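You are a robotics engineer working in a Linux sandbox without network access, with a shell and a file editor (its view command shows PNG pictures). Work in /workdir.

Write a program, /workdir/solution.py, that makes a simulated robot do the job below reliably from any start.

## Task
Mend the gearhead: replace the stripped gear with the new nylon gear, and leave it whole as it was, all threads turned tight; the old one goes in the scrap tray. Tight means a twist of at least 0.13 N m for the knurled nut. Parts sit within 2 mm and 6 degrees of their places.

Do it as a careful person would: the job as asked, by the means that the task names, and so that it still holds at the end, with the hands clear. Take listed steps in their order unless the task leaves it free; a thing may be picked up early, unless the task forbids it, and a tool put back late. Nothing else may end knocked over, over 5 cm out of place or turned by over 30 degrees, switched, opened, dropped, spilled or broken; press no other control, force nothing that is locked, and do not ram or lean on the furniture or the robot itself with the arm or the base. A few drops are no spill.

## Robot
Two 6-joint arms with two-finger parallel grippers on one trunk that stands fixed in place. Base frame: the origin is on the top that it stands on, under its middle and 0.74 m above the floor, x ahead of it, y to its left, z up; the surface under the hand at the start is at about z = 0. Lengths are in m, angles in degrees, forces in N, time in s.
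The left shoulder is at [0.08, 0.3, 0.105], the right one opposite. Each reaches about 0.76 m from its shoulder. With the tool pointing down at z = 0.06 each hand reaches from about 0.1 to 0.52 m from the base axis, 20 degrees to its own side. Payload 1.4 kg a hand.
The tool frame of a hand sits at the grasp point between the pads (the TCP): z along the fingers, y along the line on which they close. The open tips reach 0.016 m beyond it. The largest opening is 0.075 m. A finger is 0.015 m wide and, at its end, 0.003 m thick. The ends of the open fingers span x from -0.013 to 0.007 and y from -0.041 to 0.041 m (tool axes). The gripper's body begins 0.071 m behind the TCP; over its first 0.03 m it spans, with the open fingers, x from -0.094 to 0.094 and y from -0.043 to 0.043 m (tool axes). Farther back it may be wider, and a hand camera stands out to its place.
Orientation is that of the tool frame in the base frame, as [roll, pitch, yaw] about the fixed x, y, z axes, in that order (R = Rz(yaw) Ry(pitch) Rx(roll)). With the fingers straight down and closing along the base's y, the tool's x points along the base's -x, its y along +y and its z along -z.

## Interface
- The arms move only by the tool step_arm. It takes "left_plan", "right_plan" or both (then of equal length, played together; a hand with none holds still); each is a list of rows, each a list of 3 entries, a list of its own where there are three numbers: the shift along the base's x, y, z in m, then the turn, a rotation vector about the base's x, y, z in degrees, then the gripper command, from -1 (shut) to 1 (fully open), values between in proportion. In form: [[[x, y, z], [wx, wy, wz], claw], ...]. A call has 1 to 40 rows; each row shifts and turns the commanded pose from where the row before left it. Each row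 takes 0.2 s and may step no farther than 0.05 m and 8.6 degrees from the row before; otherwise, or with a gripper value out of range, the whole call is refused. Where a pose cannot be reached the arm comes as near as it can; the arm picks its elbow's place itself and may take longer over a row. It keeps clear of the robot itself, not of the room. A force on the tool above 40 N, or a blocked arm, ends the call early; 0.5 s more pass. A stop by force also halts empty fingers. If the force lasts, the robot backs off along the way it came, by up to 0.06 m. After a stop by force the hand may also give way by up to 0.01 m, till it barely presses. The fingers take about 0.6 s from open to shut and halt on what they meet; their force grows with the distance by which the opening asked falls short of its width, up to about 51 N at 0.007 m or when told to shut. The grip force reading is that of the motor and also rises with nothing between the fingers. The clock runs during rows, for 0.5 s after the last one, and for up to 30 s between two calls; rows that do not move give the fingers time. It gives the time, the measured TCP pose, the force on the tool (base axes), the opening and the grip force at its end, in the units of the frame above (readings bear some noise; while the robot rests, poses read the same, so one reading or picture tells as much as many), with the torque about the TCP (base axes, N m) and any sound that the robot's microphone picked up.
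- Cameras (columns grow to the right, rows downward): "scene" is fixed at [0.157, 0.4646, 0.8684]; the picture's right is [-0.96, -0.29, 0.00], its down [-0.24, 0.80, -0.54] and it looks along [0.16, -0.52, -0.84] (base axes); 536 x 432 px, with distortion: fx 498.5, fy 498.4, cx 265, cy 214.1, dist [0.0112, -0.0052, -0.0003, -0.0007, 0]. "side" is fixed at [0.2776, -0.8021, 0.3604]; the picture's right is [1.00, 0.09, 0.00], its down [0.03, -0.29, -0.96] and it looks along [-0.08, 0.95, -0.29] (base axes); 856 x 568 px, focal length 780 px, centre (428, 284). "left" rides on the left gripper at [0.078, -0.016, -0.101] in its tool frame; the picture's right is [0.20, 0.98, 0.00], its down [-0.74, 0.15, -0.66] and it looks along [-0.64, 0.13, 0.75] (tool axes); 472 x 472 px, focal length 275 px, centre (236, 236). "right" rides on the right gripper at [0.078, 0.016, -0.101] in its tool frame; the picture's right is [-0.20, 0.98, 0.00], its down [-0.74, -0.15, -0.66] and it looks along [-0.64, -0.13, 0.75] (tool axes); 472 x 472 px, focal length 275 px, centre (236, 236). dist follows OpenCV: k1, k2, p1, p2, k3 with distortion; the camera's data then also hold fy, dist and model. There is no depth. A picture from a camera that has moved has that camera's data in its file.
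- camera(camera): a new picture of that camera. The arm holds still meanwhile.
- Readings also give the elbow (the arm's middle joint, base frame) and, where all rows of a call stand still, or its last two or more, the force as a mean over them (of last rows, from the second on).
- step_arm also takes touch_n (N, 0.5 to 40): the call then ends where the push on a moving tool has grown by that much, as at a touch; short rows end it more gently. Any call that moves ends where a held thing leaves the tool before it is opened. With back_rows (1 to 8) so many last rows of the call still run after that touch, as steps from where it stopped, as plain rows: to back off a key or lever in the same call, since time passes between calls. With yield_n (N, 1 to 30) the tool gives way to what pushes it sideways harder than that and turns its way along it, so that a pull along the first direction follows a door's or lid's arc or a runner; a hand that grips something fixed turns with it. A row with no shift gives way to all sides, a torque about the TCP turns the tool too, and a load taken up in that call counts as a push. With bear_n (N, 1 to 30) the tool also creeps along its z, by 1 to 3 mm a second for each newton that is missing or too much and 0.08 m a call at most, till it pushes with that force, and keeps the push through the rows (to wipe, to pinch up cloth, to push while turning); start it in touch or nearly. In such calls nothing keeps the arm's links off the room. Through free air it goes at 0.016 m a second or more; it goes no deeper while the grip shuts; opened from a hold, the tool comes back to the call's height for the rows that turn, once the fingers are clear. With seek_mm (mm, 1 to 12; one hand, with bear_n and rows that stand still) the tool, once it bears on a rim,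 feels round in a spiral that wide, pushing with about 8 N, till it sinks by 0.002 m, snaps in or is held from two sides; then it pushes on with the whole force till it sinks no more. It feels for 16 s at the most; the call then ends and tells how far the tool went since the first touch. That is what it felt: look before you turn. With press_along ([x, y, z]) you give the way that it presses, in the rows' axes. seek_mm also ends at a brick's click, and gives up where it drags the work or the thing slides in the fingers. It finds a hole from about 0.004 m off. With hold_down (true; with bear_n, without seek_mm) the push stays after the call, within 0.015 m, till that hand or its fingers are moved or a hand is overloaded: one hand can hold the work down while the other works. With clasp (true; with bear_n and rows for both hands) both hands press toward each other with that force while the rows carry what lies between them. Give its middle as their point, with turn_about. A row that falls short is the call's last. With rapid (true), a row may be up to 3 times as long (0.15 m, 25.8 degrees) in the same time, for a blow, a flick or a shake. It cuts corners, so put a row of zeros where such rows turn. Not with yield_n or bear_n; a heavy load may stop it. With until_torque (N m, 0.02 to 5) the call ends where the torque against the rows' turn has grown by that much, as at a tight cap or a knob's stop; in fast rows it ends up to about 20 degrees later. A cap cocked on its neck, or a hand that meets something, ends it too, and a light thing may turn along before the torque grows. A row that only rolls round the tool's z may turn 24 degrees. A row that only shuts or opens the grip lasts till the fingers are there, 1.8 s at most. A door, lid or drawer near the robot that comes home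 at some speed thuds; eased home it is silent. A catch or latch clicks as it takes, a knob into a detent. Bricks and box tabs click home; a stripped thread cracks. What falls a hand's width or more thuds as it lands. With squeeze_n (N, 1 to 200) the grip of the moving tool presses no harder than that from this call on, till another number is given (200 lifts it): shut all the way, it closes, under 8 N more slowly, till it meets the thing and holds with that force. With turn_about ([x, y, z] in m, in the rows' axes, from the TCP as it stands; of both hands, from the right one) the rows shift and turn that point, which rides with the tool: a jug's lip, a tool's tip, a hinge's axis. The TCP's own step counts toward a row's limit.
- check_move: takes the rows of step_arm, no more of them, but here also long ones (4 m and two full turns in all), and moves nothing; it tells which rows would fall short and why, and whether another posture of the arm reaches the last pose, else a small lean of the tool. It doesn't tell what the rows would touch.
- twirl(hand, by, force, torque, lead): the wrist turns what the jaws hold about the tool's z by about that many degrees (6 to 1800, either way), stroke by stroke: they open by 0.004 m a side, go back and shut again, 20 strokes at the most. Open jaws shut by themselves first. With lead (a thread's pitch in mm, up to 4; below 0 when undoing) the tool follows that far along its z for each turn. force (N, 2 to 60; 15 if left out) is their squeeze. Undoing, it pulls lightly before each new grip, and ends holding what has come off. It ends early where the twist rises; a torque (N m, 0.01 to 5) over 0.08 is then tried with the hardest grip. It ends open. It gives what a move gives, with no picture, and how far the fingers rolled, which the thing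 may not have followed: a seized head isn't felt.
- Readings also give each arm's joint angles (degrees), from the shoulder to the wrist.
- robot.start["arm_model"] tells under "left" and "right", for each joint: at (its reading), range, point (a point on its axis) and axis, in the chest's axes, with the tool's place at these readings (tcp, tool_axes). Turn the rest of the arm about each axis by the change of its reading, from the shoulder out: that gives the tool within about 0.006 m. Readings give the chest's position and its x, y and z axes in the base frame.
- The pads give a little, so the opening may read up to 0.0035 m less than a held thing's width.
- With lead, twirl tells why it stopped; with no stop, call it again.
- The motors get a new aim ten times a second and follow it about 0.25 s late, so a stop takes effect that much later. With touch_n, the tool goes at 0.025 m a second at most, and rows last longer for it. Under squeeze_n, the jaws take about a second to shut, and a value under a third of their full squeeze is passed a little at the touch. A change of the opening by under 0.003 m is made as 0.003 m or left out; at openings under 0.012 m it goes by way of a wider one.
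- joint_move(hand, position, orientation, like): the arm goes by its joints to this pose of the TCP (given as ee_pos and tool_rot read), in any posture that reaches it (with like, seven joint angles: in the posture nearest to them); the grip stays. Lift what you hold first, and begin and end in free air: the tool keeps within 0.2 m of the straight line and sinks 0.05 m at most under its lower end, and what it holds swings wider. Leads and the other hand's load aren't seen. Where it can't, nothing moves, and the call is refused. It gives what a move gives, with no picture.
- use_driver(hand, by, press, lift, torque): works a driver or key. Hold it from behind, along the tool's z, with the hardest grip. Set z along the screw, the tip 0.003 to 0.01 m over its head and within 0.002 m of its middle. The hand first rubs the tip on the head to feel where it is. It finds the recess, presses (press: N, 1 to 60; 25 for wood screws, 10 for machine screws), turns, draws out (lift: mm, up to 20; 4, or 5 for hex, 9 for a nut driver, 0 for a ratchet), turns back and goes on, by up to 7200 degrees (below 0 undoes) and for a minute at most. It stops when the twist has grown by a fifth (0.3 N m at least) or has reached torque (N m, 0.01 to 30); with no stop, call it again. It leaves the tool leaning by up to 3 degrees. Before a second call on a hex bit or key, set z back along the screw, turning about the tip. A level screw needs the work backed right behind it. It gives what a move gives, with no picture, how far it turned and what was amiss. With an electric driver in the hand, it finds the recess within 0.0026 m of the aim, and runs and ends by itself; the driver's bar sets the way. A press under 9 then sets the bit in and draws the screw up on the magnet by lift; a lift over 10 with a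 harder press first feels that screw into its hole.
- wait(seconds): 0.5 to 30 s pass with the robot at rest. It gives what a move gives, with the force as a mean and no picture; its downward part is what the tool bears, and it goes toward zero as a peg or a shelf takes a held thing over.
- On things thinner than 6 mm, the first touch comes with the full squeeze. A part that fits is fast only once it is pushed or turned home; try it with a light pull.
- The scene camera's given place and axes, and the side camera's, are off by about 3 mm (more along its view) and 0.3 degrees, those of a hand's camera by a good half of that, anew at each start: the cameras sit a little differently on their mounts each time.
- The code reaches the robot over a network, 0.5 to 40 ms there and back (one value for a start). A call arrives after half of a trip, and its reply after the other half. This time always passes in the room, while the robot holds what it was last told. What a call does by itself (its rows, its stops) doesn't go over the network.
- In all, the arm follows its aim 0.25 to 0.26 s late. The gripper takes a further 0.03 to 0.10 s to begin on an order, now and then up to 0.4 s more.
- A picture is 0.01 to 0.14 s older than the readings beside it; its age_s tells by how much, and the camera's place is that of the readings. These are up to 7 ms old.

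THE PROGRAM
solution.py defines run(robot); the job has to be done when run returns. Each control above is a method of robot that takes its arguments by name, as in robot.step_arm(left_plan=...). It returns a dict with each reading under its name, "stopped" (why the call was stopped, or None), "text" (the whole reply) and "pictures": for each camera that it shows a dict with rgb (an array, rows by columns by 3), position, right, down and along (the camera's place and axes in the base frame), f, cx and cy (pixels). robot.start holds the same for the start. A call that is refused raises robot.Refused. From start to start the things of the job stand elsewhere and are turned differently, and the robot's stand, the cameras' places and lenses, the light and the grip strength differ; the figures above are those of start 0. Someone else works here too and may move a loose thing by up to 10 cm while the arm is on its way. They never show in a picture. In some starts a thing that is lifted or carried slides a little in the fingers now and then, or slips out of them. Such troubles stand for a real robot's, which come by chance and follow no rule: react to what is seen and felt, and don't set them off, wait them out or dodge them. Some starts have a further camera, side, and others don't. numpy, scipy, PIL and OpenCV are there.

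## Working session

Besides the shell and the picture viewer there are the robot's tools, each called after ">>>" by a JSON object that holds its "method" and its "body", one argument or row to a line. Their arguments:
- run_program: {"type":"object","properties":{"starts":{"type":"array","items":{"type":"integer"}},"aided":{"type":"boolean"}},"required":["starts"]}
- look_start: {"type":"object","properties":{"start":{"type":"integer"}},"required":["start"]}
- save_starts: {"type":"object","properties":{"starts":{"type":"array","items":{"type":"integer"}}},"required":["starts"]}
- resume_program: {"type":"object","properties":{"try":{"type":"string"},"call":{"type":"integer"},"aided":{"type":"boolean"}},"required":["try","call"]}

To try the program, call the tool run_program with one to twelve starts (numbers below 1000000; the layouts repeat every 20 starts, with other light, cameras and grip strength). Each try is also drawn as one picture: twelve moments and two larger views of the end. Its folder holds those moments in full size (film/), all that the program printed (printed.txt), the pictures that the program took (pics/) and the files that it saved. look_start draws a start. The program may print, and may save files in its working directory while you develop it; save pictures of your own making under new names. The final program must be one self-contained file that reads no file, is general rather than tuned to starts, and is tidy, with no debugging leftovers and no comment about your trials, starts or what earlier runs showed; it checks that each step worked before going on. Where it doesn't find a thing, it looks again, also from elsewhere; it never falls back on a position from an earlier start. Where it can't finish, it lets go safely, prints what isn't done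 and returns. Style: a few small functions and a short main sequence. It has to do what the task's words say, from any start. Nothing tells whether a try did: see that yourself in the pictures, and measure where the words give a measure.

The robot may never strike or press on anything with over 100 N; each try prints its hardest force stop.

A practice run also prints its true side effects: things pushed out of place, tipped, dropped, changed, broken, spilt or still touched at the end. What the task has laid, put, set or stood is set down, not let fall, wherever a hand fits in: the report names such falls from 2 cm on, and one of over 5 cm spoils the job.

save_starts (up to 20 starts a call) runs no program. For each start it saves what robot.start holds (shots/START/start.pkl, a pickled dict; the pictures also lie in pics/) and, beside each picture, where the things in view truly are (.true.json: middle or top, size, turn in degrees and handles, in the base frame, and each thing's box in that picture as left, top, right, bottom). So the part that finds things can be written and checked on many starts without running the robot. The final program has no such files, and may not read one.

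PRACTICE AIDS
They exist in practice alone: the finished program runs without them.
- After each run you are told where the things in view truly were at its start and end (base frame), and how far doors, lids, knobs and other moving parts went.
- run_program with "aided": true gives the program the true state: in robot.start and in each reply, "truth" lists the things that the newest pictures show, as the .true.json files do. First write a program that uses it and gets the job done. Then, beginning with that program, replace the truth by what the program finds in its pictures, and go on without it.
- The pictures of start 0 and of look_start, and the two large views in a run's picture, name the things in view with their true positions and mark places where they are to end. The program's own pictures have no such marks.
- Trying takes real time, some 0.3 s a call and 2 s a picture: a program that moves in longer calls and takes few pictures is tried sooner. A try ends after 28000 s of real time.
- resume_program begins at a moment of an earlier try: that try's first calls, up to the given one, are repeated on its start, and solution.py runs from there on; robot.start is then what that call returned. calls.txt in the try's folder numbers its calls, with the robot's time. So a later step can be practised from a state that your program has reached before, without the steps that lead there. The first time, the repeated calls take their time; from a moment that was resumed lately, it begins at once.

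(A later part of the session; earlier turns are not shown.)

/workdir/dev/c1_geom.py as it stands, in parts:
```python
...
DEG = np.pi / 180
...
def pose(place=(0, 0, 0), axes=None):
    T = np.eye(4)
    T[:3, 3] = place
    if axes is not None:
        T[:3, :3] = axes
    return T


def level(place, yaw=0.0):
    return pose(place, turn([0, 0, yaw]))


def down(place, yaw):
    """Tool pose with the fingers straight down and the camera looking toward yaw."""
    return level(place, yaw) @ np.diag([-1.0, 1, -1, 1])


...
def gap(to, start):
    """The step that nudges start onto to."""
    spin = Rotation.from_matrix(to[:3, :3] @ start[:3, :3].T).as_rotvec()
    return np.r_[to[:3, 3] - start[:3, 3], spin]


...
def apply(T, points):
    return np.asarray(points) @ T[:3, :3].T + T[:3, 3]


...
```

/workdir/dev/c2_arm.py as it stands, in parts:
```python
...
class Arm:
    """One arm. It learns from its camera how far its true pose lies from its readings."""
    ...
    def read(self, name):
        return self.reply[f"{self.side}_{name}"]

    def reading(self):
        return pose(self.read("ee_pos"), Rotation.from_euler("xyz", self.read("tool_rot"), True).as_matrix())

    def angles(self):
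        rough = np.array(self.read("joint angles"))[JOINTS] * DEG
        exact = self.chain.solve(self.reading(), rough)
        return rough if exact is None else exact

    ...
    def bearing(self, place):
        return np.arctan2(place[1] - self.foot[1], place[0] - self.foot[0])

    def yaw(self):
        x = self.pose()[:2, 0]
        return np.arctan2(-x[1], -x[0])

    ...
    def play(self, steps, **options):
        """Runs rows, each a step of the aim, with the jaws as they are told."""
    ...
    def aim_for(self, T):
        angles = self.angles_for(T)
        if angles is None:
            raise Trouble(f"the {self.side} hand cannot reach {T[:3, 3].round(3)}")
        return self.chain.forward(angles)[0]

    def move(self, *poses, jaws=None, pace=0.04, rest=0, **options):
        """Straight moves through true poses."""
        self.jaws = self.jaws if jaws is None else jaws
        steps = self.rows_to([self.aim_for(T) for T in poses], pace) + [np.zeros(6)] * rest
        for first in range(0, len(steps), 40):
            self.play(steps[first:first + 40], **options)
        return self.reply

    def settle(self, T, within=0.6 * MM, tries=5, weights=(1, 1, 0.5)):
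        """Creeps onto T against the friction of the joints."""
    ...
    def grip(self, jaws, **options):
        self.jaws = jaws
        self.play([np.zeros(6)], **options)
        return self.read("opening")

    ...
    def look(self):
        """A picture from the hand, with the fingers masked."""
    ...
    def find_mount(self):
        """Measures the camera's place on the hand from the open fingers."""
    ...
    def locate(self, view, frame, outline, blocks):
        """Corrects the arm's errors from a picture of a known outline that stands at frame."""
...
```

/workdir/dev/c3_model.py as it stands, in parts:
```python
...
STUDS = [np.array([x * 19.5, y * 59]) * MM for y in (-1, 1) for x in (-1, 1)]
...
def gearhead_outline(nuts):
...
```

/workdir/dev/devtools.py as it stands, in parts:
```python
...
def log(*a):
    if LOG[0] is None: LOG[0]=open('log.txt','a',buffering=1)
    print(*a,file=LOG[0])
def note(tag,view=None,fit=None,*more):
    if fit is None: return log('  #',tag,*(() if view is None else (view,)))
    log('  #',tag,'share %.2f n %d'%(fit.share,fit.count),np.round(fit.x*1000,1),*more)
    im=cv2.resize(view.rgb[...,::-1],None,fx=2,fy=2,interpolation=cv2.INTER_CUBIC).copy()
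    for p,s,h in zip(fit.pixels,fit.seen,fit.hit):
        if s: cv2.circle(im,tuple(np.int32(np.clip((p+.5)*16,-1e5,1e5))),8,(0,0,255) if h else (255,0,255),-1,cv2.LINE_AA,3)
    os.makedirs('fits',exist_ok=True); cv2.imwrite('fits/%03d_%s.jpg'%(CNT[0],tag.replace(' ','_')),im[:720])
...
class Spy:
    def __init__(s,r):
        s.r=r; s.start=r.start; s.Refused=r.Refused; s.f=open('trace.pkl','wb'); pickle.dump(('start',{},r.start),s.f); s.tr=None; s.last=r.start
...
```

```bash
cd /workdir; cat dev/c2_arm.py dev/c3_model.py dev/devtools.py dev/build.sh dev/e1.py; cat dev/zoom.py
```

```text
# ---------------------------------------------------------------- the arms

OPEN = 75 * MM
TIP = 16 * MM
FINGER = np.array([(6.31, 16.92, -34.01), (6.14, 7.54, -11.16), (6.09, 2.64, 16.28),
                   (5.18, 0.12, 16.40), (-6.34, -0.07, 15.44), (-33.6, 0.97, -15.68)]) * MM
JOINTS = [0, 1, 3, 4, 5, 6]


class Chain:
    """The arm's geometry as its motors read it."""

    def __init__(self, start, side):
        model, chest = start["arm_model"][side], np.array(start["chest position"])
        self.zero = np.array(model["at"])[JOINTS] * DEG
        self.limits = np.array(model["range"])[JOINTS] * DEG
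        self.points = np.array(model["point"])[JOINTS] + chest
        self.axes = np.array(model["axis"])[JOINTS]
        self.tool = pose(model["tcp"] + chest, Rotation.from_matrix(np.transpose(model["tool_axes"])).as_matrix())

    def forward(self, angles):
        """The tool's pose and its derivatives by the joints."""
        T, axes, points = np.eye(4), [], []
        for axis, point, angle in zip(self.axes, self.points, angles - self.zero):
            axes.append(T[:3, :3] @ axis)
            points.append(apply(T, point))
            R = turn(axis * angle)
            T = T @ pose(point - R @ point, R)
        T = T @ self.tool
        return T, np.vstack([np.cross(axes, T[:3, 3] - points).T, np.transpose(axes)])

    def solve(self, T, angles):
        """Joint angles near the given ones for a tool pose; None if it is too far off."""
        for _ in range(40):
            now, J = self.forward(angles)
            miss = gap(T, now)
            if np.abs(miss).max() < 2e-6:
                return angles
            step = np.linalg.solve(J.T @ J + 1e-6 * np.eye(6), J.T @ miss)
            angles = angles + step * min(1, 0.4 / np.abs(step).max())
        return None


class Arm:
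    """One arm. It learns from its camera how far its true pose lies from its readings."""

    def __init__(self, robot, side):
        self.robot, self.side, self.reply = robot, side, robot.start
        self.chain = Chain(robot.start, side)
        self.foot = self.chain.points[0]
        self.aim, self.jaws = self.reading(), OPEN
        # Errors of the six joints, of the arm's foot (shift, turn) and of the tool's place.
        self.error = np.zeros(15)
        self.spread = np.diag(np.repeat([0.015, 0.035, 0.012, 0.01, 0.0005], 3) ** 2)
        self.looked_at = self.angles()
        self.mount = np.linalg.inv(self.aim) @ View(robot.start["pictures"][side]).pose

    def read(self, name):
        return self.reply[f"{self.side}_{name}"]

    def reading(self):
        return pose(self.read("ee_pos"), Rotation.from_euler("xyz", self.read("tool_rot"), True).as_matrix())

    def angles(self):
        rough = np.array(self.read("joint angles"))[JOINTS] * DEG
        exact = self.chain.solve(self.reading(), rough)
        return rough if exact is None else exact

    def model(self, angles, error):
        T = self.chain.forward(angles + error[:6])[0] @ pose(error[12:])
        return nudge(pose(self.foot), error[6:12]) @ pose(-self.foot) @ T

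    def pose(self):
        """Where the tool truly is."""
        return self.model(self.angles(), self.error)

    def angles_for(self, T):
        """The readings of the joints that put the tool truly at T; None if out of reach."""
        foot = nudge(pose(self.foot), self.error[6:12]) @ pose(-self.foot)
        T = np.linalg.inv(foot) @ T @ pose(-self.error[12:])
        angles = self.chain.solve(T, self.angles())
        return None if angles is None else angles - self.error[:6]

    def bearing(self, place):
        return np.arctan2(place[1] - self.foot[1], place[0] - self.foot[0])

    def yaw(self):
        x = self.pose()[:2, 0]
        return np.arctan2(-x[1], -x[0])

    def call(self, name, **arguments):
        self.reply = getattr(self.robot, name)(**arguments)
        return self.reply

    def play(self, steps, **options):
        """Runs rows, each a step of the aim, with the jaws as they are told."""
        claw = float(np.clip(2 * self.jaws / OPEN - 1, -1, 1))
        rows = [[list(map(float, s[:3])), [float(a / DEG) for a in s[3:]], claw] for s in steps]
        self.call("step_arm", **{f"{self.side}_plan": rows}, **options)
        for step in steps:
            self.aim = nudge(self.aim, step)
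        short = any("out of reach" in key for key in self.reply)
        if self.reply["stopped"] or short or {"touch_n", "bear_n", "yield_n", "until_torque"} & set(options):
            self.aim = self.reading()
        return self.reply

    def rows_to(self, aims, pace=0.04):
        steps, last = [], self.aim
        for aim in aims:
            whole = gap(aim, last)
            count = int(max(norm(whole[:3]) / pace, norm(whole[3:]) / (8.3 * DEG))) + 1
            steps += [whole / count] * count
            last = aim
        return steps

    def aim_for(self, T):
        angles = self.angles_for(T)
        if angles is None:
            raise Trouble(f"the {self.side} hand cannot reach {T[:3, 3].round(3)}")
        return self.chain.forward(angles)[0]

    def move(self, *poses, jaws=None, pace=0.04, rest=0, **options):
        """Straight moves through true poses."""
        self.jaws = self.jaws if jaws is None else jaws
        steps = self.rows_to([self.aim_for(T) for T in poses], pace) + [np.zeros(6)] * rest
        for first in range(0, len(steps), 40):
            self.play(steps[first:first + 40], **options)
        return self.reply

    def settle(self, T, within=0.6 * MM, tries=5, weights=(1, 1, 0.5)):
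        """Creeps onto T against the friction of the joints."""
        for _ in range(tries):
            miss = gap(self.aim_for(T), self.reading())
            if norm(miss[:3] * weights) < within and norm(miss[3:]) < 0.8 * DEG:
                return True
            self.play(self.rows_to([nudge(self.aim, 0.8 * miss)]))
        return False

    def grip(self, jaws, **options):
        self.jaws = jaws
        self.play([np.zeros(6)], **options)
        return self.read("opening")

    def fingers(self, opening, sign):
        return FINGER * [1, sign, 1] + [0, sign * opening / 2, 0]

    def look(self):
        """A picture from the hand, with the fingers masked."""
        view = View(self.robot.camera(camera=self.side)["pictures"][self.side])
        opening = self.read("opening")
        for sign in (-1, 1):
            corners = view.project(self.fingers(opening, sign), self.mount)
            flanks = corners[[-1, 0]] + 8 * (corners[[-1, 0]] - corners[[-2, 1]])
            shape = np.int32(np.vstack([corners, flanks]))
            cv2.fillPoly(view.blocked, [shape], 1)
            cv2.polylines(view.blocked, [shape], True, 1, 5)
        view.blocked[int(view.project(np.array([0, 0, -0.055]), self.mount)[1]):] = 1
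        view.pose = self.pose() @ self.mount
        return view

    def find_mount(self):
        """Measures the camera's place on the hand from the open fingers."""
        view = View(self.robot.camera(camera=self.side)["pictures"][self.side])
        outline = np.concatenate([path(self.fingers(self.read("opening"), s), 1.5 * MM) for s in (-1, 1)])
        shift = view.best_shift(view.project(outline, self.mount), 12)
        guess = np.r_[-self.mount[:3, :2] @ (shift / view.focal) * 0.13, 0, 0, 0]
        fit = Fit(view, lambda x: view.project(outline, nudge(self.mount, x)), lambda x: True,
                  np.diag(np.repeat([0.003, 0.002], 3) ** 2), (6, 4, 3, 2, 1.5, 1.5), guess)
        if fit.share > 0.7:
            self.mount = nudge(self.mount, fit.x)
        return fit.share > 0.7

    def locate(self, view, frame, outline, blocks):
        """Corrects the arm's errors from a picture of a known outline that stands at frame."""
        angles = self.angles()
        travel = np.minimum(np.abs(angles - self.looked_at) / (10 * DEG), 1)
        spread = self.spread + np.diag(np.r_[(0.3 + travel) * [0.05, 0.05, 0.05, 0.1, 0.1, 0.2] * DEG, np.zeros(9)] ** 2)
        camera = self.model(angles, self.error) @ self.mount
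        H = slopes(lambda d: gap(self.model(angles, self.error + d) @ self.mount, camera), 15)
        prior = H @ spread @ H.T
        points, to_frame = apply(frame, outline), np.linalg.inv(frame)

        def draw(x):
            return view.project(points, nudge(camera, x))

        def shown(x):
            return ~hidden(outline[:, 0], apply(to_frame, camera[:3, 3] + x[:3]), blocks)

        fits = [Fit(view, draw, shown, prior, spans) for spans in ((3, 2, 1.5, 1.5), (7, 5, 3, 2, 1.5, 1.5))]
        if prior[3, 3] > DEG ** 2 or max(fit.share for fit in fits) < 0.7:
            for roll in np.arange(-6, 7, 2) * DEG:
                guess = np.r_[0, 0, 0, camera[:3, 2] * roll]
                pairs = draw(guess)
                shift = view.best_shift(pairs[shown(guess) & view.free(pairs[:, 0])], 44) / view.focal
                guess[3:] += 0.85 * camera[:3, :3] @ [shift[1], -shift[0], 0]
                fits.append(Fit(view, draw, shown, prior, (10, 8, 6, 4, 3, 2, 1.5, 1.5), guess))
        fit = max(fits, key=lambda fit: fit.count * fit.share)
        note("locate", view, fit)
        if fit.share < 0.6 or fit.count < 40:
            return False
        gain = spread @ H.T @ np.linalg.inv(prior)
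        self.error = self.error + gain @ fit.x
        for _ in range(3):
            self.error += gain @ gap(nudge(camera, fit.x), self.model(angles, self.error) @ self.mount)
        self.spread = spread - gain @ (prior - fit.spread) @ gain.T
        self.looked_at = angles
        view.pose = self.model(angles, self.error) @ self.mount
        return True


# ---------------------------------------------------------------- the gearhead
# Its frame lies on the bench under the middle of the cover, the output shaft toward -y.

STUDS = [np.array([x * 19.5, y * 59]) * MM for y in (-1, 1) for x in (-1, 1)]
SHAFT = np.array([0, -29.8]) * MM
COVER_TOP, NUT_HEIGHT, NUT_RADIUS = 53 * MM, 13 * MM, 9.4 * MM


def gearhead_outline(nuts):
    edges = [rectangle(-0.0445, 0.0445, -0.1047, 0.1047, 0.0053),
             rectangle(-0.0121, 0.0121, -0.0081, 0.0422, 0.0532), ring(SHAFT, 0.0038, 0.0767, 10)]
    blocks = [block((0, 0), 0.0285, 0.0675, 0, 0.0525), block(SHAFT, 0.004, 0.004, 0, 0.076),
              block((0, 0), 0.016, 0.091, 0, 0.017)]
    for s in (-1, 1):
        edges += [path([(-0.0174, s * 0.07, 0.018), (-0.0174, s * 0.0916, 0.018),
                        (0.0174, s * 0.0916, 0.018), (0.0174, s * 0.07, 0.018)]),
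                  line((s * 0.029, -0.046, 0.053), (s * 0.029, 0.046, 0.053)),
                  line((-0.009, s * 0.068, 0.053), (0.009, s * 0.068, 0.053))]
    for i in nuts:
        edges += [ring(STUDS[i], NUT_RADIUS, 0.066, 20), ring(STUDS[i], 0.003, 0.066, 8)]
        blocks.append(block(STUDS[i], 0.009, 0.009, 0, 0.065))
    return np.concatenate(edges), blocks
import pickle,time,os,sys,numpy as np,cv2
np.set_printoptions(precision=3,suppress=True,linewidth=200)
LOG=[None]; CNT=[0]
def log(*a):
    if LOG[0] is None: LOG[0]=open('log.txt','a',buffering=1)
    print(*a,file=LOG[0])
def note(tag,view=None,fit=None,*more):
    if fit is None: return log('  #',tag,*(() if view is None else (view,)))
    log('  #',tag,'share %.2f n %d'%(fit.share,fit.count),np.round(fit.x*1000,1),*more)
    im=cv2.resize(view.rgb[...,::-1],None,fx=2,fy=2,interpolation=cv2.INTER_CUBIC).copy()
    for p,s,h in zip(fit.pixels,fit.seen,fit.hit):
        if s: cv2.circle(im,tuple(np.int32(np.clip((p+.5)*16,-1e5,1e5))),8,(0,0,255) if h else (255,0,255),-1,cv2.LINE_AA,3)
    os.makedirs('fits',exist_ok=True); cv2.imwrite('fits/%03d_%s.jpg'%(CNT[0],tag.replace(' ','_')),im[:720])
def brief(t):
    return ' | '.join('%s %s t%s y%s'%(x['name'][:14],(np.array(x['centre'])*1000).round().astype(int).tolist(),x['tilt'],int(x['yaw'])) for x in t if 'centre' in x and x['name'].split()[-1] in('nut','gear','cover'))
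class Spy:
    def __init__(s,r):
        s.r=r; s.start=r.start; s.Refused=r.Refused; s.f=open('trace.pkl','wb'); pickle.dump(('start',{},r.start),s.f); s.tr=None; s.last=r.start
    def __getattr__(s,name):
        def f(**kw):
            t=time.time(); CNT[0]+=1
            try: r=getattr(s.r,name)(**kw)
            except s.Refused as e: log(CNT[0],name,'REFUSED',e); raise
            s.last=r
            pickle.dump((name,kw,{k:v for k,v in r.items() if k!='text'}),s.f); s.f.flush()
            h=kw.get('hand') or ('left' if 'left_plan' in kw else 'right')
            o={k:(round(v,3) if isinstance(v,float) else v) for k,v in kw.items() if not k.endswith('plan')}
            if name=='camera': log(CNT[0],name,kw['camera'])
            else:
                pl=kw.get(h+'_plan'); d=''
                if pl: d='n%d d%s w%s g%.1f'%(len(pl),(np.sum([x[0] for x in pl],0)*1000).round(1),np.sum([x[1] for x in pl],0).round(1),(pl[-1][2]+1)*37.5)
                ex=[f'{k}: {v}' for k,v in r.items() if k not in ('text','truth','pictures','stopped','clock') and not k.startswith(('left_','right_','chest')) and 'joints allow' not in k]
                if 'clock' in r: log(CNT[0],name[:5],h[0],d,o or '','-> t%.0f'%r['clock'],(np.array(r[h+'_ee_pos'])*1000).round(1),'F',r.get(h+'_mean force',r[h+'_wrist_force']),'Mz',r[h+'_moment'][2],'o%.1f gf%.0f'%(r[h+'_opening']*1000,r[h+'_finger_force']),r['stopped'] or '',*ex)
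                else: log(CNT[0],name,o,*ex)
            if r.get('truth'):
                b=set(brief(r['truth']).split(' | '))
                if s.tr is not None and b-s.tr: log('     truth:',' | '.join(sorted(b-s.tr)))
                s.tr=b
            return r
        return f
def save(name,obj): pickle.dump(obj,open(name+'.pkl','wb'))
#!/bin/bash
# build.sh main.py : concatenates the parts with the development hooks
cd /workdir/dev
( echo "import sys; sys.path.insert(0,'/workdir/dev')"; echo "from devtools import *"; cat c[0-9]_*.py; cat "$1" ) > ../solution.py
python3 -m py_compile ../solution.py && rm -rf ../__pycache__

def run(robot):
    robot=Spy(robot)
    T={t['name']:t for t in robot.start['truth']}
    G=level(np.array(T['gearhead cover']['centre'])*[1,1,0])
    a=Arm(robot,'right')
    a.move(down([.27,-.27,.125],0)); log(a.find_mount())
    nuts=[0,1,2,3]
    def sight():
        v=a.look(); ok=a.locate(v,G,*gearhead_outline(nuts)); log('   true',apply(np.linalg.inv(G),a.pose()[:3,3])*1000,a.pose()[:3,2]); return v
    p=apply(G,[*STUDS[0],0]); yaw=a.bearing(p)
    a.move(down(p+[0,0,.125],yaw)); sight()
    a.move(down(p+[0,0,.092],yaw),jaws=.03); sight()
    a.settle(down(p+[0,0,.092],yaw))
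    a.move(down(p+[0,0,.0725],yaw),pace=.01); a.settle(down(p+[0,0,.0725],yaw)); sight()
    a.settle(down(p+[0,0,.0725],yaw))
    save('arm',{k:v for k,v in a.__dict__.items() if k not in('robot','chain')})
    for i in range(4):
        r=a.call('twirl',hand='right',by=-360,force=25,lead=-1.0); log(r['text'].split('elbow')[-1]); a.aim=a.reading(); sight()
        robot.camera(camera='side')
        if a.read('finger_force')>5: break
import sys,cv2,numpy as np
# zoom.py out scale file:x0,y0,x1,y1 ...
out=sys.argv[1]; k=float(sys.argv[2]); ims=[]
for a in sys.argv[3:]:
    f,_,b=a.partition(':'); im=cv2.imread(f)
    x0,y0,x1,y1=map(int,b.split(',')) if b else (0,0,im.shape[1],im.shape[0])
    z=cv2.resize(im[y0:y1,x0:x1],None,fx=k,fy=k,interpolation=cv2.INTER_CUBIC)
    for x in range(-(-x0//20)*20,x1,20):
        X=int((x-x0+.5)*k); cv2.line(z,(X,0),(X,8),(0,0,255)); cv2.putText(z,str(x),(X-10,20),0,.35,(0,0,255))
    for y in range(-(-y0//20)*20,y1,20):
        Y=int((y-y0+.5)*k); cv2.line(z,(0,Y),(8,Y),(0,0,255)); cv2.putText(z,str(y),(10,Y+4),0,.35,(0,0,255))
    ims.append(z)
rows=[];cur=[];w=0
for z in ims:
    if cur and w+z.shape[1]>1900: rows.append(cur);cur=[];w=0
    cur.append(z);w+=z.shape[1]
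rows.append(cur)
def cat(r):
    h=max(z.shape[0] for z in r); return np.hstack([np.pad(z,((0,h-z.shape[0]),(0,0),(0,0))) for z in r])
rows=[cat(r) for r in rows]; w=max(r.shape[1] for r in rows)
cv2.imwrite(out,np.vstack([np.pad(r,((0,0),(0,w-r.shape[1]),(0,0))) for r in rows]))
```

```bash
cd /workdir; cat runs/005_start7/calls.txt; cat runs/005_start7/log.txt; ls runs/005_start7 runs/005_start7/pics runs/005_start7/film
```

```text
1 1.4 s step_arm
2 1.4 s camera
3 3.0 s step_arm
4 3.0 s camera
5 4.8 s step_arm
6 4.8 s camera
7 5.6 s step_arm
8 6.3 s step_arm
9 7.0 s step_arm
10 7.7 s step_arm
11 8.4 s step_arm
12 9.4 s step_arm
13 10.1 s step_arm
14 10.1 s camera
15 60.9 s twirl
16 60.9 s camera
17 61.0 s camera
1 step_ r n4 d[-129.5   26.2    5.8] w[-0.4 -1.5  0. ] g75.0  -> t1 [ 272.3 -274.1  126.1] F [1.3, 0.4, 0.9] Mz 0.02 o75.1 gf0 
2 camera right
True
3 step_ r n5 d[ 30.5 131.    0. ] w[-0.   0.  33.8] g75.0  -> t3 [ 301.5 -139.5  125.7] F [-1.5, -2.4, -1.6] Mz -0.06 o75.1 gf0 
4 camera right
  # locate share 0.98 n 317 [ 1.7 -2.4  0.4 -4.2  6.7  3.1]
   true [-17.562 -62.103 125.474] [ 0.002  0.005 -1.   ]
5 step_ r n1 d[ -0.9   2.7 -32.8] w[ 0.2 -0.4 -0.2] g30.0  -> t5 [ 300.3 -137.1   94.6] F [0.2, 0.2, 0.8] Mz 0.01 o30.3 gf0 
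6 camera right
  # locate share 0.98 n 308 [-0.2 -0.3  0.1 -1.4  1.4  0.6]
   true [-19.197 -60.183  94.339] [-0.001 -0.001 -1.   ]
7 step_ r n1 d[-0.2  1.  -1.9] w[ 0.  -0.   0.2] g30.0  -> t6 [ 300.1 -136.6   93.3] F [1.5, -0.1, 1.1] Mz 0.02 o30.3 gf0 
8 step_ r n1 d[-0.1  0.6 -0.8] w[ 0.  -0.   0.2] g30.0  -> t6 [ 299.8 -135.1   92. ] F [-0.2, -0.3, 0.9] Mz 0.04 o30.3 gf0 
9 step_ r n1 d[ 0.2 -0.6  0.2] w[-0.   0.  -0.2] g30.0  -> t7 [ 298.9 -135.6   90.9] F [1.7, -0.3, 0.5] Mz 0.03 o30.3 gf0 
10 step_ r n1 d[ 0.9 -0.2  1.1] w[ 0.  -0.  -0.2] g30.0  -> t8 [ 298.9 -136.    90.9] F [0.0, -1.1, -0.2] Mz 0.0 o30.3 gf0 
11 step_ r n1 d[0.9 0.1 1.1] w[ 0.1 -0.1 -0.1] g30.0  -> t8 [ 300.1 -135.5   91.3] F [0.7, 0.0, -0.2] Mz -0.02 o30.3 gf0 
12 step_ r n2 d[ -1.1  -0.1 -19.2] w[-0.1  0.1  0. ] g30.0  -> t9 [ 298.8 -136.    74.9] F [0.1, 0.1, 1.2] Mz -0.01 o30.3 gf0 
13 step_ r n1 d[ 1.1  0.2 -1.7] w[-0.   0.1 -0.1] g30.0  -> t10 [ 299.9 -135.7   72.8] F [-0.4, 0.8, -0.2] Mz 0.01 o30.3 gf0 
14 camera right
  # locate share 0.92 n 255 [-0.1 -0.   0.  -0.3  0.4  1.3]
   true [-19.928 -58.927  72.513] [ 0. -0. -1.]
15 twirl r  {'hand': 'right', 'by': -360, 'force': 25, 'lead': -1.0} -> t61 [ 279.8 -126.8   73.2] F [0.44, 0.26, -0.14] Mz 0.03 o0.0 gf23 the grip shut on nothing fingers rolled: -100.0 strokes: 2
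     truth: knurled nut [300, -139, 60] t0 y40 | knurled nut [301, -21, 60] t0 y-90 | knurled nut [340, -139, 60] t0 y-90
: [0.0861, -0.286, 0.3689]
chest position: [-0.0001, -0.0002, 0.1049]
chest axes: [[1.0, 0.0, 0.0], [0.0, 1.0, 0.0], [0.0, 0.0, 1.0]]
fingers rolled: -100.0
strokes: 2
stopped: the grip shut on nothing
16 camera right
  # locate share 0.82 n 168 [-0.2  1.2 -0.3  0.6 -0.3  3.4]
   true [-40.276 -48.561  72.579] [ 0.008  0.038 -0.999]
17 camera side
runs/005_start7:
arm.pkl
calls.txt
film
film.png
fits
log.txt
pics
printed.txt
solution.py
trace.pkl

runs/005_start7/film:
00_0s.png
01_0s.png
02_6s.png
03_6s.png
04_6s.png
05_6s.png
06_61s.png
07_61s.png
08_61s.png
09_61s.png
10_61s.png
11_61s.png

runs/005_start7/pics:
000_left.json
000_left.png
000_right.json
000_right.png
000_scene.json
000_scene.png
000_side.json
000_side.png
002_right.json
002_right.png
004_right.json
004_right.png
006_right.json
006_right.png
015_right.json
015_right.png
018_right.json
018_right.png
019_side.json
019_side.png
```

```bash
cd /workdir; python3 dev/zoom.py pics/z1.png 1.3 runs/005_start7/pics/015_right.png runs/005_start7/pics/018_right.png runs/005_start7/pics/019_side.png
```

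```text
(no output)
```

View /workdir/pics/z1.png

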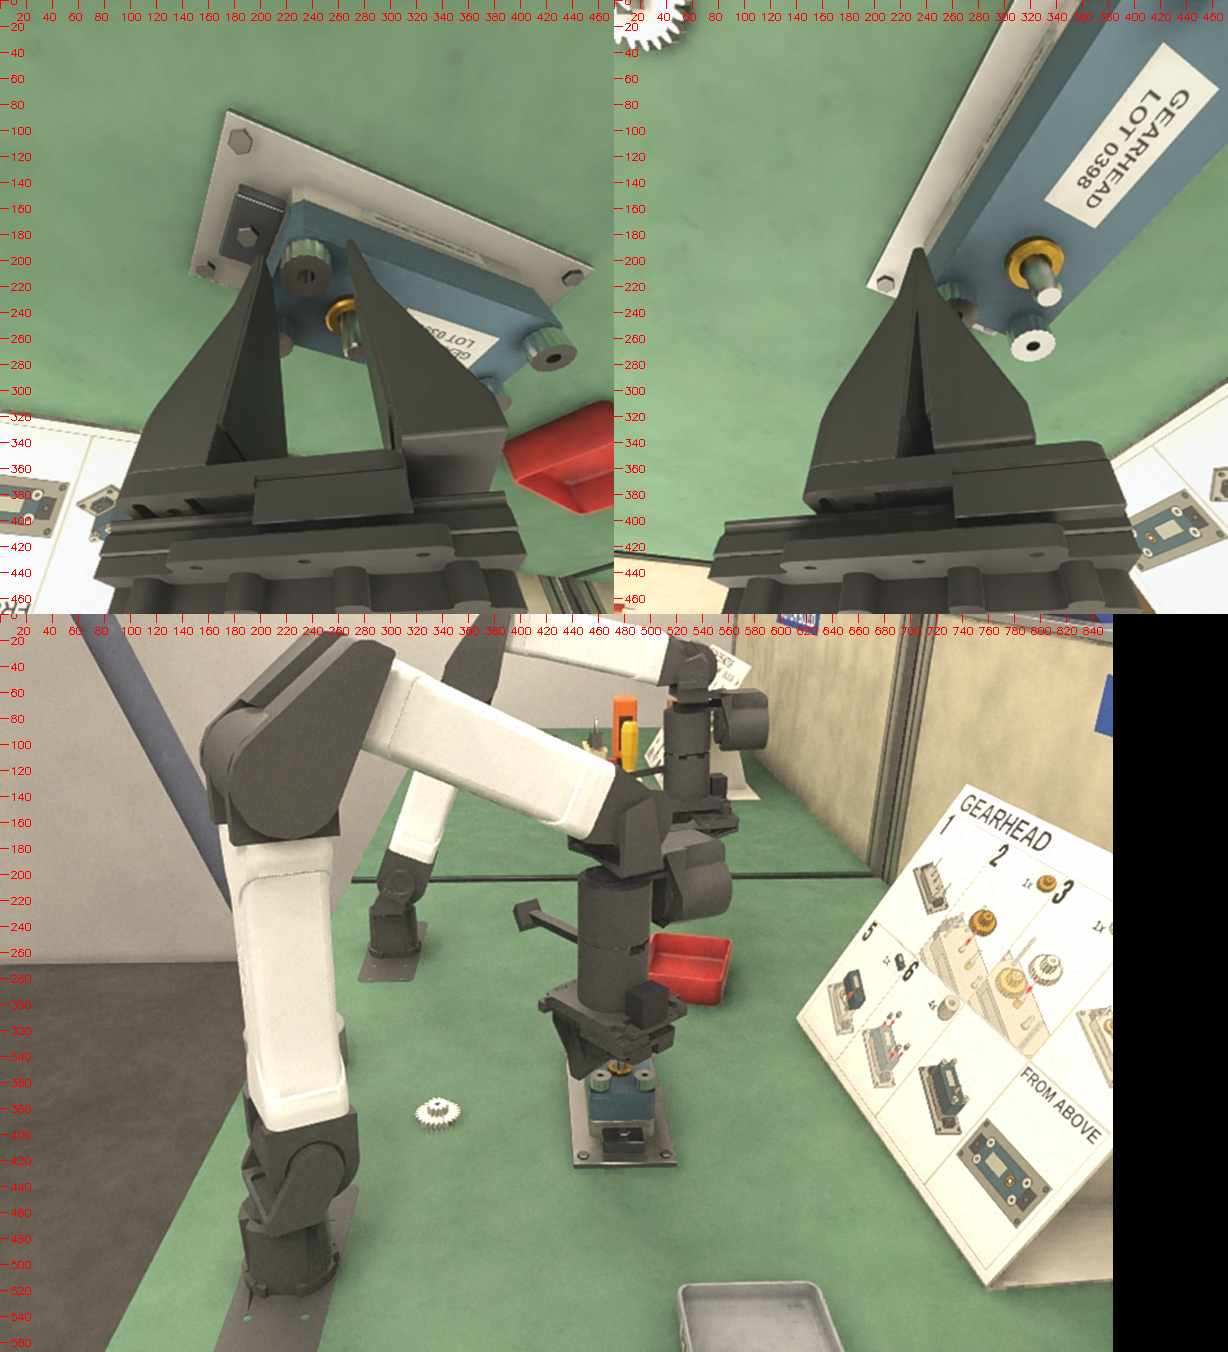

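```bash
cd /workdir/dev; python3 - <<'E'
s=open('devtools.py').read()
s=s.replace("""    def __init__(s,r):
        s.r=r; s.start=r.start; s.Refused=r.Refused; s.f=open('trace.pkl','wb'); pickle.dump(('start',{},r.start),s.f); s.tr=None; s.last=r.start
""","""    def __init__(s,r,replay=None):
        s.r=r; s.start=r.start; s.Refused=r.Refused; s.f=open('trace.pkl','wb'); s.tr=None; s.old=[]
        if replay:
            s.old=load(replay[0])[:replay[1]+1]; s.start=s.old.pop(0)[2]; QUIET[0]=True
        pickle.dump(('start',{},s.start),s.f); s.last=s.start
""")
s=s.replace("""            try: r=getattr(s.r,name)(**kw)
""","""            if not s.old: QUIET[0]=False
            try:
                if s.old:
                    n,kw0,r=s.old.pop(0)
                    if n!=name: QUIET[0]=False; log('REPLAY MISMATCH',CNT[0],n,name); raise SystemExit('replay mismatch')
                    kw=kw0
                else: r=getattr(s.r,name)(**kw)
""")
s=s.replace("LOG=[None]; CNT=[0]","""LOG=[None]; CNT=[0]; QUIET=[False]
def load(run):
    out=[]
    with open('/workdir/runs/%s/trace.pkl'%run,'rb') as f:
        while True:
            try: out.append(pickle.load(f))
            except EOFError: return out""")
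s=s.replace("def log(*a):\n","def log(*a):\n    if QUIET[0]: return\n")
s=s.replace("def note(tag,view=None,fit=None,*more):\n","def note(tag,view=None,fit=None,*more):\n    if QUIET[0]: return\n")
open('devtools.py','w').write(s)
E
cat > e2.py <<'E'

def run(robot):
    robot=Spy(robot,('005_start7',14))
    T={t['name']:t for t in robot.start['truth']}
    G=level(np.array(T['gearhead cover']['centre'])*[1,1,0])
    a=Arm(robot,'right')
    a.move(down([.27,-.27,.125],0)); log(a.find_mount())
    nuts=[0,1,2,3]
    def sight():
        v=a.look(); ok=a.locate(v,G,*gearhead_outline(nuts)); log('   true',apply(np.linalg.inv(G),a.pose()[:3,3])*1000,a.pose()[:3,2]); return v
    def where(): log('      at',apply(np.linalg.inv(G),a.pose()[:3,3])*1000,'yaw %.1f'%(a.yaw()/DEG),a.pose()[:2,2]/DEG,a.angles()/DEG)
    p=apply(G,[*STUDS[0],0]); yaw=a.bearing(p)
    a.move(down(p+[0,0,.125],yaw)); sight()
    a.move(down(p+[0,0,.092],yaw),jaws=.03); sight()
    a.settle(down(p+[0,0,.092],yaw))
    a.move(down(p+[0,0,.0725],yaw),pace=.01); a.settle(down(p+[0,0,.0725],yaw)); sight()
    z=.0745
    def roll(y0,y1,z0,z1,step=8,**kw):
        n=int(abs(y1-y0)/step)+1
        aims=[a.aim_for(down(p+[0,0,z0+(z1-z0)*k/n],yaw+(y0+(y1-y0)*k/n)*DEG)) for k in range(1,n+1)]
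        steps=[gap(b,c) for b,c in zip(aims,[a.aim]+aims)]
        a.play(steps,**kw); where()
    a.jaws=.027
    roll(0,-100,.0725,z); sight()
    a.grip(0,squeeze_n=20); where()
    for y in range(-100,100,40): roll(y,y+40,z,z)
    sight()
    for i in range(5):
        a.grip(.027); where()
        roll(100,-100,z,z,step=22,rapid=True)
        a.grip(0); where()
        roll(-100,100,z,z+.0006); z+=.0006
        sight()
    robot.camera(camera='side')
E
./build.sh e2.py
```

```text
(no output)
```

>>> {"method": "resume_program", "body": {
  "try": "005_start7",
  "call": 14,
  "aided": true
}}

```text
start 7: the program ran to its end; ended at 78 s after 35 calls; force stops 0; side effects: gh nut is still touched; picture: runs/006_start7/film.png
truly, at the start (base frame, m): gearhead cover middle [0.32, -0.08, 0.041], turned -90.0 degrees; new nylon gear middle [0.152, -0.1, 0.008], turned 56.0 degrees; output gear middle [0.32, -0.11, 0.051], turned -90.0 degrees; knurled nut middle [0.3, -0.021, 0.06], turned -90.0 degrees; knurled nut middle [0.34, -0.021, 0.06], turned -90.0 degrees; knurled nut middle [0.3, -0.139, 0.06], turned -90.0 degrees; knurled nut middle [0.339, -0.139, 0.06], turned -90.0 degrees; scrap top [0.428, 0.192, 0.004], turned -107.0 degrees; scrap tray middle [0.428, 0.192, 0.018], turned -107.0 degrees; parts tray middle [0.39, -0.41, 0.01], turned -90.0 degrees; gearhead leaflet middle [0.647, -0.122, 0.133], turned -86.0 degrees; taped stock carton middle [0.695, -0.53, 0.055], turned -94.0 degrees
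truly, at the end (base frame, m): gearhead cover middle [0.32, -0.08, 0.041], turned -90.0 degrees; new nylon gear middle [0.152, -0.1, 0.008], turned 56.0 degrees; output gear middle [0.32, -0.11, 0.051], turned -90.0 degrees; knurled nut middle [0.301, -0.021, 0.06], turned -90.0 degrees; knurled nut middle [0.34, -0.021, 0.06], turned -90.0 degrees; knurled nut middle [0.3, -0.139, 0.063], turned 20.0 degrees; knurled nut middle [0.34, -0.139, 0.06], turned -90.0 degrees; scrap top [0.428, 0.192, 0.004], turned -107.0 degrees; scrap tray middle [0.428, 0.192, 0.018], turned -107.0 degrees; parts tray middle [0.39, -0.41, 0.01], turned -90.0 degrees; gearhead leaflet middle [0.647, -0.122, 0.133], turned -86.0 degrees
```

```bash
cd /workdir; cat runs/006_start7/log.txt; cat runs/006_start7/calls.txt | tail -5
```

```text
15 step_ r n13 d[-0.6 -0.5  3.9] w[   0.9    0.4 -100. ] g27.0  -> t14 [ 297.7 -134.1   75. ] F [3.5, 0.2, 0.1] Mz 0.0 o27.4 gf0 
      at [-22.431 -57.141  74.593] yaw -65.6 [-0.331  0.021] [ 26.108   3.751 112.204  63.745  89.813  92.006]
16 camera right
  # locate share 0.93 n 165 [-0.4  0.2 -0.3 -0.   1.   2.8]
   true [-22.759 -56.88   74.298] [-0.007  0.    -1.   ]
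17 step_ r n1 d[0. 0. 0.] w[0. 0. 0.] g0.0 {'squeeze_n': 20} -> t15 [ 299.9 -134.4   74.6] F [0.38, 0.37, 0.7] Mz -0.01 o17.8 gf19 
     truth: knurled nut [301, -139, 60] t0 y-90 | knurled nut [301, -21, 60] t0 y-90 | knurled nut [340, -139, 60] t0 y-90
      at [-20.566 -57.171  73.875] yaw -65.8 [0.021 0.088] [ 25.93    3.757 112.277  63.27   89.928  92.128]
18 step_ r n6 d[ 0.2 -0.   0.1] w[-0.4 -0.2 39.8] g0.0  -> t17 [ 297.9 -135.8   74.3] F [-1.3, -1.9, 0.5] Mz -0.04 o17.8 gf18 
     truth: knurled nut [301, -139, 60] t0 y-51
      at [-22.408 -58.809  73.803] yaw -26.5 [-0.659  0.194] [ 27.273   9.804 105.569  64.486  89.525  54.171]
19 step_ r n6 d[-0.3  0.2 -0.1] w[-0.4 -0.2 40. ] g0.0  -> t19 [ 297.1 -136.5   74.6] F [-2.9, -0.7, 0.9] Mz -0.08 o17.8 gf19 
     truth: knurled nut [301, -139, 60] t0 y-11
      at [-22.879 -59.72   74.231] yaw 13.1 [-0.733  0.033] [ 31.543  13.47  101.009  65.494  89.592  18.839]
20 step_ r n6 d[-0.3  0.1 -0. ] w[-0.3 -0.2 40. ] g0.0  -> t21 [ 298.7 -137.8   75.4] F [2.4, 0.5, 0.9] Mz -0.05 o17.8 gf19 
     truth: knurled nut [300, -139, 60] t0 y30
      at [-20.926 -61.097  75.045] yaw 53.4 [-0.234 -0.338] [ 36.739  13.524 100.703  65.532  90.139 -16.267]
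21 step_ r n6 d[-0.2 -0.1  0.1] w[-0.3 -0.2 40. ] g0.0  -> t22 [ 300.  -137.6   76. ] F [2.0, 0.4, 1.8] Mz 0.01 o17.8 gf19 
     truth: knurled nut [300, -139, 60] t0 y70
      at [-19.403 -60.837  75.556] yaw 93.2 [ 0.127 -0.582] [ 41.23   10.104 104.803  64.755  90.533 -51.479]
22 step_ r n6 d[ 0.  -0.2  0.2] w[-0.3 -0.3 40. ] g0.0  -> t24 [ 301.6 -136.7   76.6] F [4.0, 2.2, 0.6] Mz -0.06 o17.8 gf19 
     truth: knurled nut [300, -139, 60] t0 y111
      at [-17.804 -59.765  75.949] yaw 133.5 [ 0.388 -0.17 ] [ 42.985   3.945 111.666  63.595  90.402 -90.028]
23 camera right
  # locate share 0.68 n 201 [-0.1 -1.5 -0.4 -1.1  0.9 -6.3]
   true [-17.628 -61.158  75.465] [ 0.006 -0.004 -1.   ]
24 step_ r n1 d[0. 0. 0.] w[0. 0. 0.] g27.0  -> t26 [ 301.  -137.3   75.9] F [0.97, 0.39, 0.78] Mz 0.0 o27.8 gf0 
      at [-18.23  -61.769  74.772] yaw 133.1 [ 0.331 -0.379] [ 43.037   3.889 111.906  63.512  90.503 -89.976]
25 step_ r n10 d[ 0.6 -0.1  0.3] w[   1.9    1.2 -199.6] g27.0 {'rapid': True} -> t28 [ 299.4 -137.1   75.2] F [3.2, 1.6, 0.9] Mz 0.03 o27.8 gf0 
      at [-20.637 -60.133  74.242] yaw -66.0 [-0.326 -0.468] [ 25.707   3.843 111.97   64.004  90.308  91.803]
26 step_ r n1 d[0. 0. 0.] w[0. 0. 0.] g0.0  -> t29 [ 300.8 -136.1   75. ] F [0.5, 0.47, 0.26] Mz 0.02 o17.8 gf19 
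      at [-19.242 -59.129  74.024] yaw -66.1 [-0.042 -0.123] [ 25.658   3.842 112.056  63.513  90.122  91.853]
27 step_ r n26 d[-0.8  1.5  0.8] w[ -1.8  -1.2 200. ] g0.0  -> t35 [ 300.5 -135.7   76.9] F [0.2, 0.9, 2.1] Mz -0.02 o17.8 gf18 
     truth: knurled nut [301, -139, 61] t0 y-53
      at [-18.716 -60.17   75.773] yaw 133.3 [ 0.122 -0.301] [ 43.222   4.048 111.465  63.893  90.303 -89.988]
28 camera right
  # locate share 0.82 n 242 [ 0.1  0.2 -0.2 -0.7  1.   0.1]
   true [-18.738 -60.049  75.558] [ 0.001 -0.006 -1.   ]
29 step_ r n1 d[0. 0. 0.] w[0. 0. 0.] g27.0  -> t36 [ 300.5 -135.9   76.8] F [0.61, 0.24, 0.29] Mz -0.05 o27.8 gf0 
     truth: knurled nut [300, -139, 61] t0 y-53
      at [-18.74  -60.248  75.46 ] yaw 133.2 [ 0.065 -0.344] [ 43.194   4.04  111.497  63.87   90.303 -89.917]
30 step_ r n10 d[ 0.9 -1.5 -0.1] w[   2.     1.3 -200. ] g27.0 {'rapid': True} -> t39 [ 299.8 -136.1   76.1] F [1.4, 0.5, -0.8] Mz 0.05 o27.8 gf0 
      at [-20.293 -59.094  75.091] yaw -65.9 [-0.302 -0.122] [ 25.681   3.811 111.849  63.947  90.014  91.678]
31 step_ r n1 d[0. 0. 0.] w[0. 0. 0.] g0.0  -> t40 [ 300.5 -135.3   75. ] F [0.67, 0.49, 0.03] Mz -0.05 o17.8 gf19 
      at [-19.602 -58.306  73.969] yaw -66.1 [0.025 0.129] [ 25.716   3.68  112.267  63.257  89.929  91.914]
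32 step_ r n26 d[-0.9  1.4  0.9] w[ -1.9  -1.3 200. ] g0.0  -> t46 [ 300.8 -136.1   76.7] F [0.9, 0.1, 0.8] Mz -0.1 o17.8 gf19 
     truth: knurled nut [300, -139, 61] t0 y146
      at [-18.432 -60.46   75.363] yaw 133.0 [ 0.34  -0.642] [ 43.356   4.113 111.515  63.784  90.707 -89.558]
33 camera right
  # locate share 0.86 n 253 [ 0.1  0.1 -0.1 -0.1  0.1 -0.3]
   true [-18.369 -60.384  75.302] [ 0.006 -0.011 -1.   ]
34 step_ r n1 d[0. 0. 0.] w[0. 0. 0.] g27.0  -> t47 [ 301.  -136.    76.6] F [0.37, -0.34, -0.12] Mz -0.03 o27.8 gf0 
      at [-18.17  -60.283  75.199] yaw 133.4 [ 0.333 -0.64 ] [ 43.341   4.093 111.56   63.754  90.703 -89.973]
35 step_ r n10 d[ 0.8 -1.4 -0.3] w[   1.9    1.4 -200. ] g27.0 {'rapid': True} -> t49 [ 299.8 -135.6   76.7] F [2.2, 1.6, 0.0] Mz 0.03 o27.8 gf0 
      at [-20.211 -58.564  75.689] yaw -66.0 [-0.429 -0.072] [ 25.712   3.905 111.627  64.173  89.912  91.809]
36 step_ r n1 d[0. 0. 0.] w[0. 0. 0.] g0.0  -> t51 [ 300.6 -135.4   76.8] F [0.54, 0.28, 0.59] Mz 0.05 o17.8 gf19 
      at [-19.41  -58.365  75.773] yaw -66.2 [-0.205 -0.085] [ 25.743   3.86  111.635  64.012  90.02   92.039]
37 step_ r n26 d[-0.8  1.3  1. ] w[ -1.9  -1.4 200. ] g0.0  -> t56 [ 301.2 -136.3   78.6] F [1.3, 0.0, 1.9] Mz -0.02 o17.8 gf20 
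     truth: knurled nut [300, -139, 62] t0 y-15
      at [-17.96  -60.562  77.198] yaw 133.0 [ 0.401 -0.719] [ 43.33    4.066 111.144  64.202  90.807 -89.586]
38 camera right
  # locate share 0.81 n 238 [-0.   0.1 -0.1 -0.2  1.   0.6]
   true [-18.15  -60.522  77.098] [ 0.006 -0.013 -1.   ]
39 step_ r n1 d[0. 0. 0.] w[0. 0. 0.] g27.0  -> t57 [ 301.1 -136.4   78.5] F [0.27, -0.62, 0.33] Mz -0.01 o27.8 gf0 
      at [-18.25  -60.623  77.005] yaw 133.0 [ 0.269 -0.799] [ 43.329   4.13  111.097  64.285  90.806 -89.585]
40 step_ r n10 d[ 1.1 -1.4 -0.4] w[   2.1    1.3 -200. ] g27.0 {'rapid': True} -> t60 [ 298.5 -135.3   76.9] F [2.7, 1.0, 0.7] Mz 0.05 o27.8 gf0 
      at [-21.738 -58.237  75.841] yaw -66.0 [-0.229 -0.397] [ 26.117   3.583 111.855  64.182  90.317  92.211]
41 step_ r n1 d[0. 0. 0.] w[0. 0. 0.] g0.0  -> t61 [ 300.3 -135.2   76.2] F [0.92, 0.49, 0.07] Mz 0.02 o17.8 gf19 
      at [-19.947 -58.128  75.119] yaw -66.3 [ 0.149 -0.012] [ 25.874   3.473 112.175  63.464  90.138  92.269]
42 step_ r n26 d[-0.9  1.3  1.1] w[ -2.1  -1.4 200. ] g0.0  -> t67 [ 301.4 -136.4   78.3] F [2.6, 1.0, 0.3] Mz -0.02 o17.8 gf19 
     truth: knurled nut [301, -139, 62] t0 y-180
      at [-17.955 -60.62   76.8  ] yaw 133.0 [ 0.274 -0.657] [ 43.23    4.091 111.168  64.152  90.706 -89.684]
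43 camera right
  # locate share 0.81 n 239 [-0.1  0.1 -0.1 -0.1  0.8  0.3]
   true [-18.116 -60.589  76.714] [ 0.004 -0.012 -1.   ]
44 step_ r n1 d[0. 0. 0.] w[0. 0. 0.] g27.0  -> t68 [ 301.2 -136.5   78.1] F [0.59, -0.2, 0.04] Mz -0.01 o27.8 gf0 
     truth: knurled nut [300, -139, 62] t0 y-180
      at [-18.32  -60.688  76.522] yaw 132.9 [ 0.087 -0.659] [ 43.185   4.157 111.124  64.23   90.606 -89.627]
45 step_ r n10 d[ 1.1 -1.4 -0.4] w[   2.3    1.3 -200. ] g27.0 {'rapid': True} -> t71 [ 299.5 -135.7   78.5] F [0.8, 1.9, -1.0] Mz 0.02 o27.8 gf0 
      at [-20.911 -58.547  77.435] yaw -66.0 [-0.576 -0.19 ] [ 25.777   3.848 111.252  64.707  90.009  91.873]
46 step_ r n1 d[0. 0. 0.] w[0. 0. 0.] g0.0  -> t72 [ 300.5 -135.4   77.8] F [0.21, 0.5, 0.44] Mz 0.02 o17.8 gf19 
     truth: knurled nut [301, -139, 62] t0 y-180
      at [-19.915 -58.256  76.721] yaw -66.2 [-0.353 -0.202] [ 25.808   3.887 111.356  64.368  90.117  92.104]
47 step_ r n26 d[-0.9  1.3  1.1] w[ -2.3  -1.4 200. ] g0.0  -> t78 [ 301.5 -136.5   79.8] F [4.4, 2.1, 0.6] Mz -0.08 o17.8 gf19 
     truth: knurled nut [300, -139, 63] t0 y20
      at [-18.008 -60.675  78.206] yaw 132.9 [ 0.37  -0.672] [ 43.261   3.96  110.981  64.372  90.808 -89.556]
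48 camera right
  # locate share 0.81 n 238 [-0.   0.  -0.1  0.2  0.3 -0.5]
   true [-18.044 -60.629  78.164] [ 0.006 -0.012 -1.   ]
49 camera side
45 70.6 s step_arm
46 71.9 s step_arm
47 77.8 s step_arm
48 77.8 s camera
49 77.9 s camera
```

```bash
cd /workdir/dev; python3 - <<'E'
s=open('e2.py').read()
s=s.replace("('005_start7',14)","('006_start7',48)")
s=s.replace("    robot.camera(camera='side')\n","""    for i in range(14):
        a.grip(.027); where()
        roll(100,-100,z,z,step=22,rapid=True)
        a.grip(0); where()
        roll(-100,100,z,z+.00055,step=16,rapid=True); z+=.00055
        z0=a.reading()[2,3]
        a.play([np.r_[0,0,.008,0,0,0],np.zeros(6),np.zeros(6)]); where()
        log('   rose',(a.reading()[2,3]-z0)*1000)
        if a.reading()[2,3]-z0>.006: break
        a.play([np.r_[0,0,-.008,0,0,0]]); where()
    sight()
    a.play([np.r_[0,0,.02,0,0,0]]); sight()
    robot.camera(camera='side')
""")
open('e3.py','w').write(s)
E
./build.sh e3.py
```

```text
(no output)
```

>>> {"method": "resume_program", "body": {
  "try": "006_start7",
  "call": 48,
  "aided": true
}}

```text
start 7: the program ran to its end; ended at 119 s after 27 calls; force stops 0; side effects: gh nut is still touched; picture: runs/007_start7/film.png
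truly, at the start (base frame, m): gearhead cover middle [0.32, -0.08, 0.041], turned -90.0 degrees; new nylon gear middle [0.152, -0.1, 0.008], turned 56.0 degrees; output gear middle [0.32, -0.11, 0.051], turned -90.0 degrees; knurled nut middle [0.3, -0.021, 0.06], turned -90.0 degrees; knurled nut middle [0.34, -0.021, 0.06], turned -90.0 degrees; knurled nut middle [0.3, -0.139, 0.06], turned -90.0 degrees; knurled nut middle [0.339, -0.139, 0.06], turned -90.0 degrees; scrap top [0.428, 0.192, 0.004], turned -107.0 degrees; scrap tray middle [0.428, 0.192, 0.018], turned -107.0 degrees; parts tray middle [0.39, -0.41, 0.01], turned -90.0 degrees; gearhead leaflet middle [0.647, -0.122, 0.133], turned -86.0 degrees; taped stock carton middle [0.695, -0.53, 0.055], turned -94.0 degrees
truly, at the end (base frame, m): gearhead cover middle [0.32, -0.08, 0.041], turned -90.0 degrees; new nylon gear middle [0.152, -0.1, 0.008], turned 56.0 degrees; output gear middle [0.32, -0.11, 0.051], turned -90.0 degrees; knurled nut middle [0.301, -0.021, 0.06], turned -90.0 degrees; knurled nut middle [0.34, -0.021, 0.06], turned -90.0 degrees; knurled nut middle [0.3, -0.136, 0.092], turned 94.0 degrees; knurled nut middle [0.34, -0.139, 0.06], turned -90.0 degrees; scrap top [0.428, 0.192, 0.004], turned -107.0 degrees; scrap tray middle [0.428, 0.192, 0.018], turned -107.0 degrees; parts tray middle [0.39, -0.41, 0.01], turned -90.0 degrees; gearhead leaflet middle [0.647, -0.122, 0.133], turned -86.0 degrees
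```

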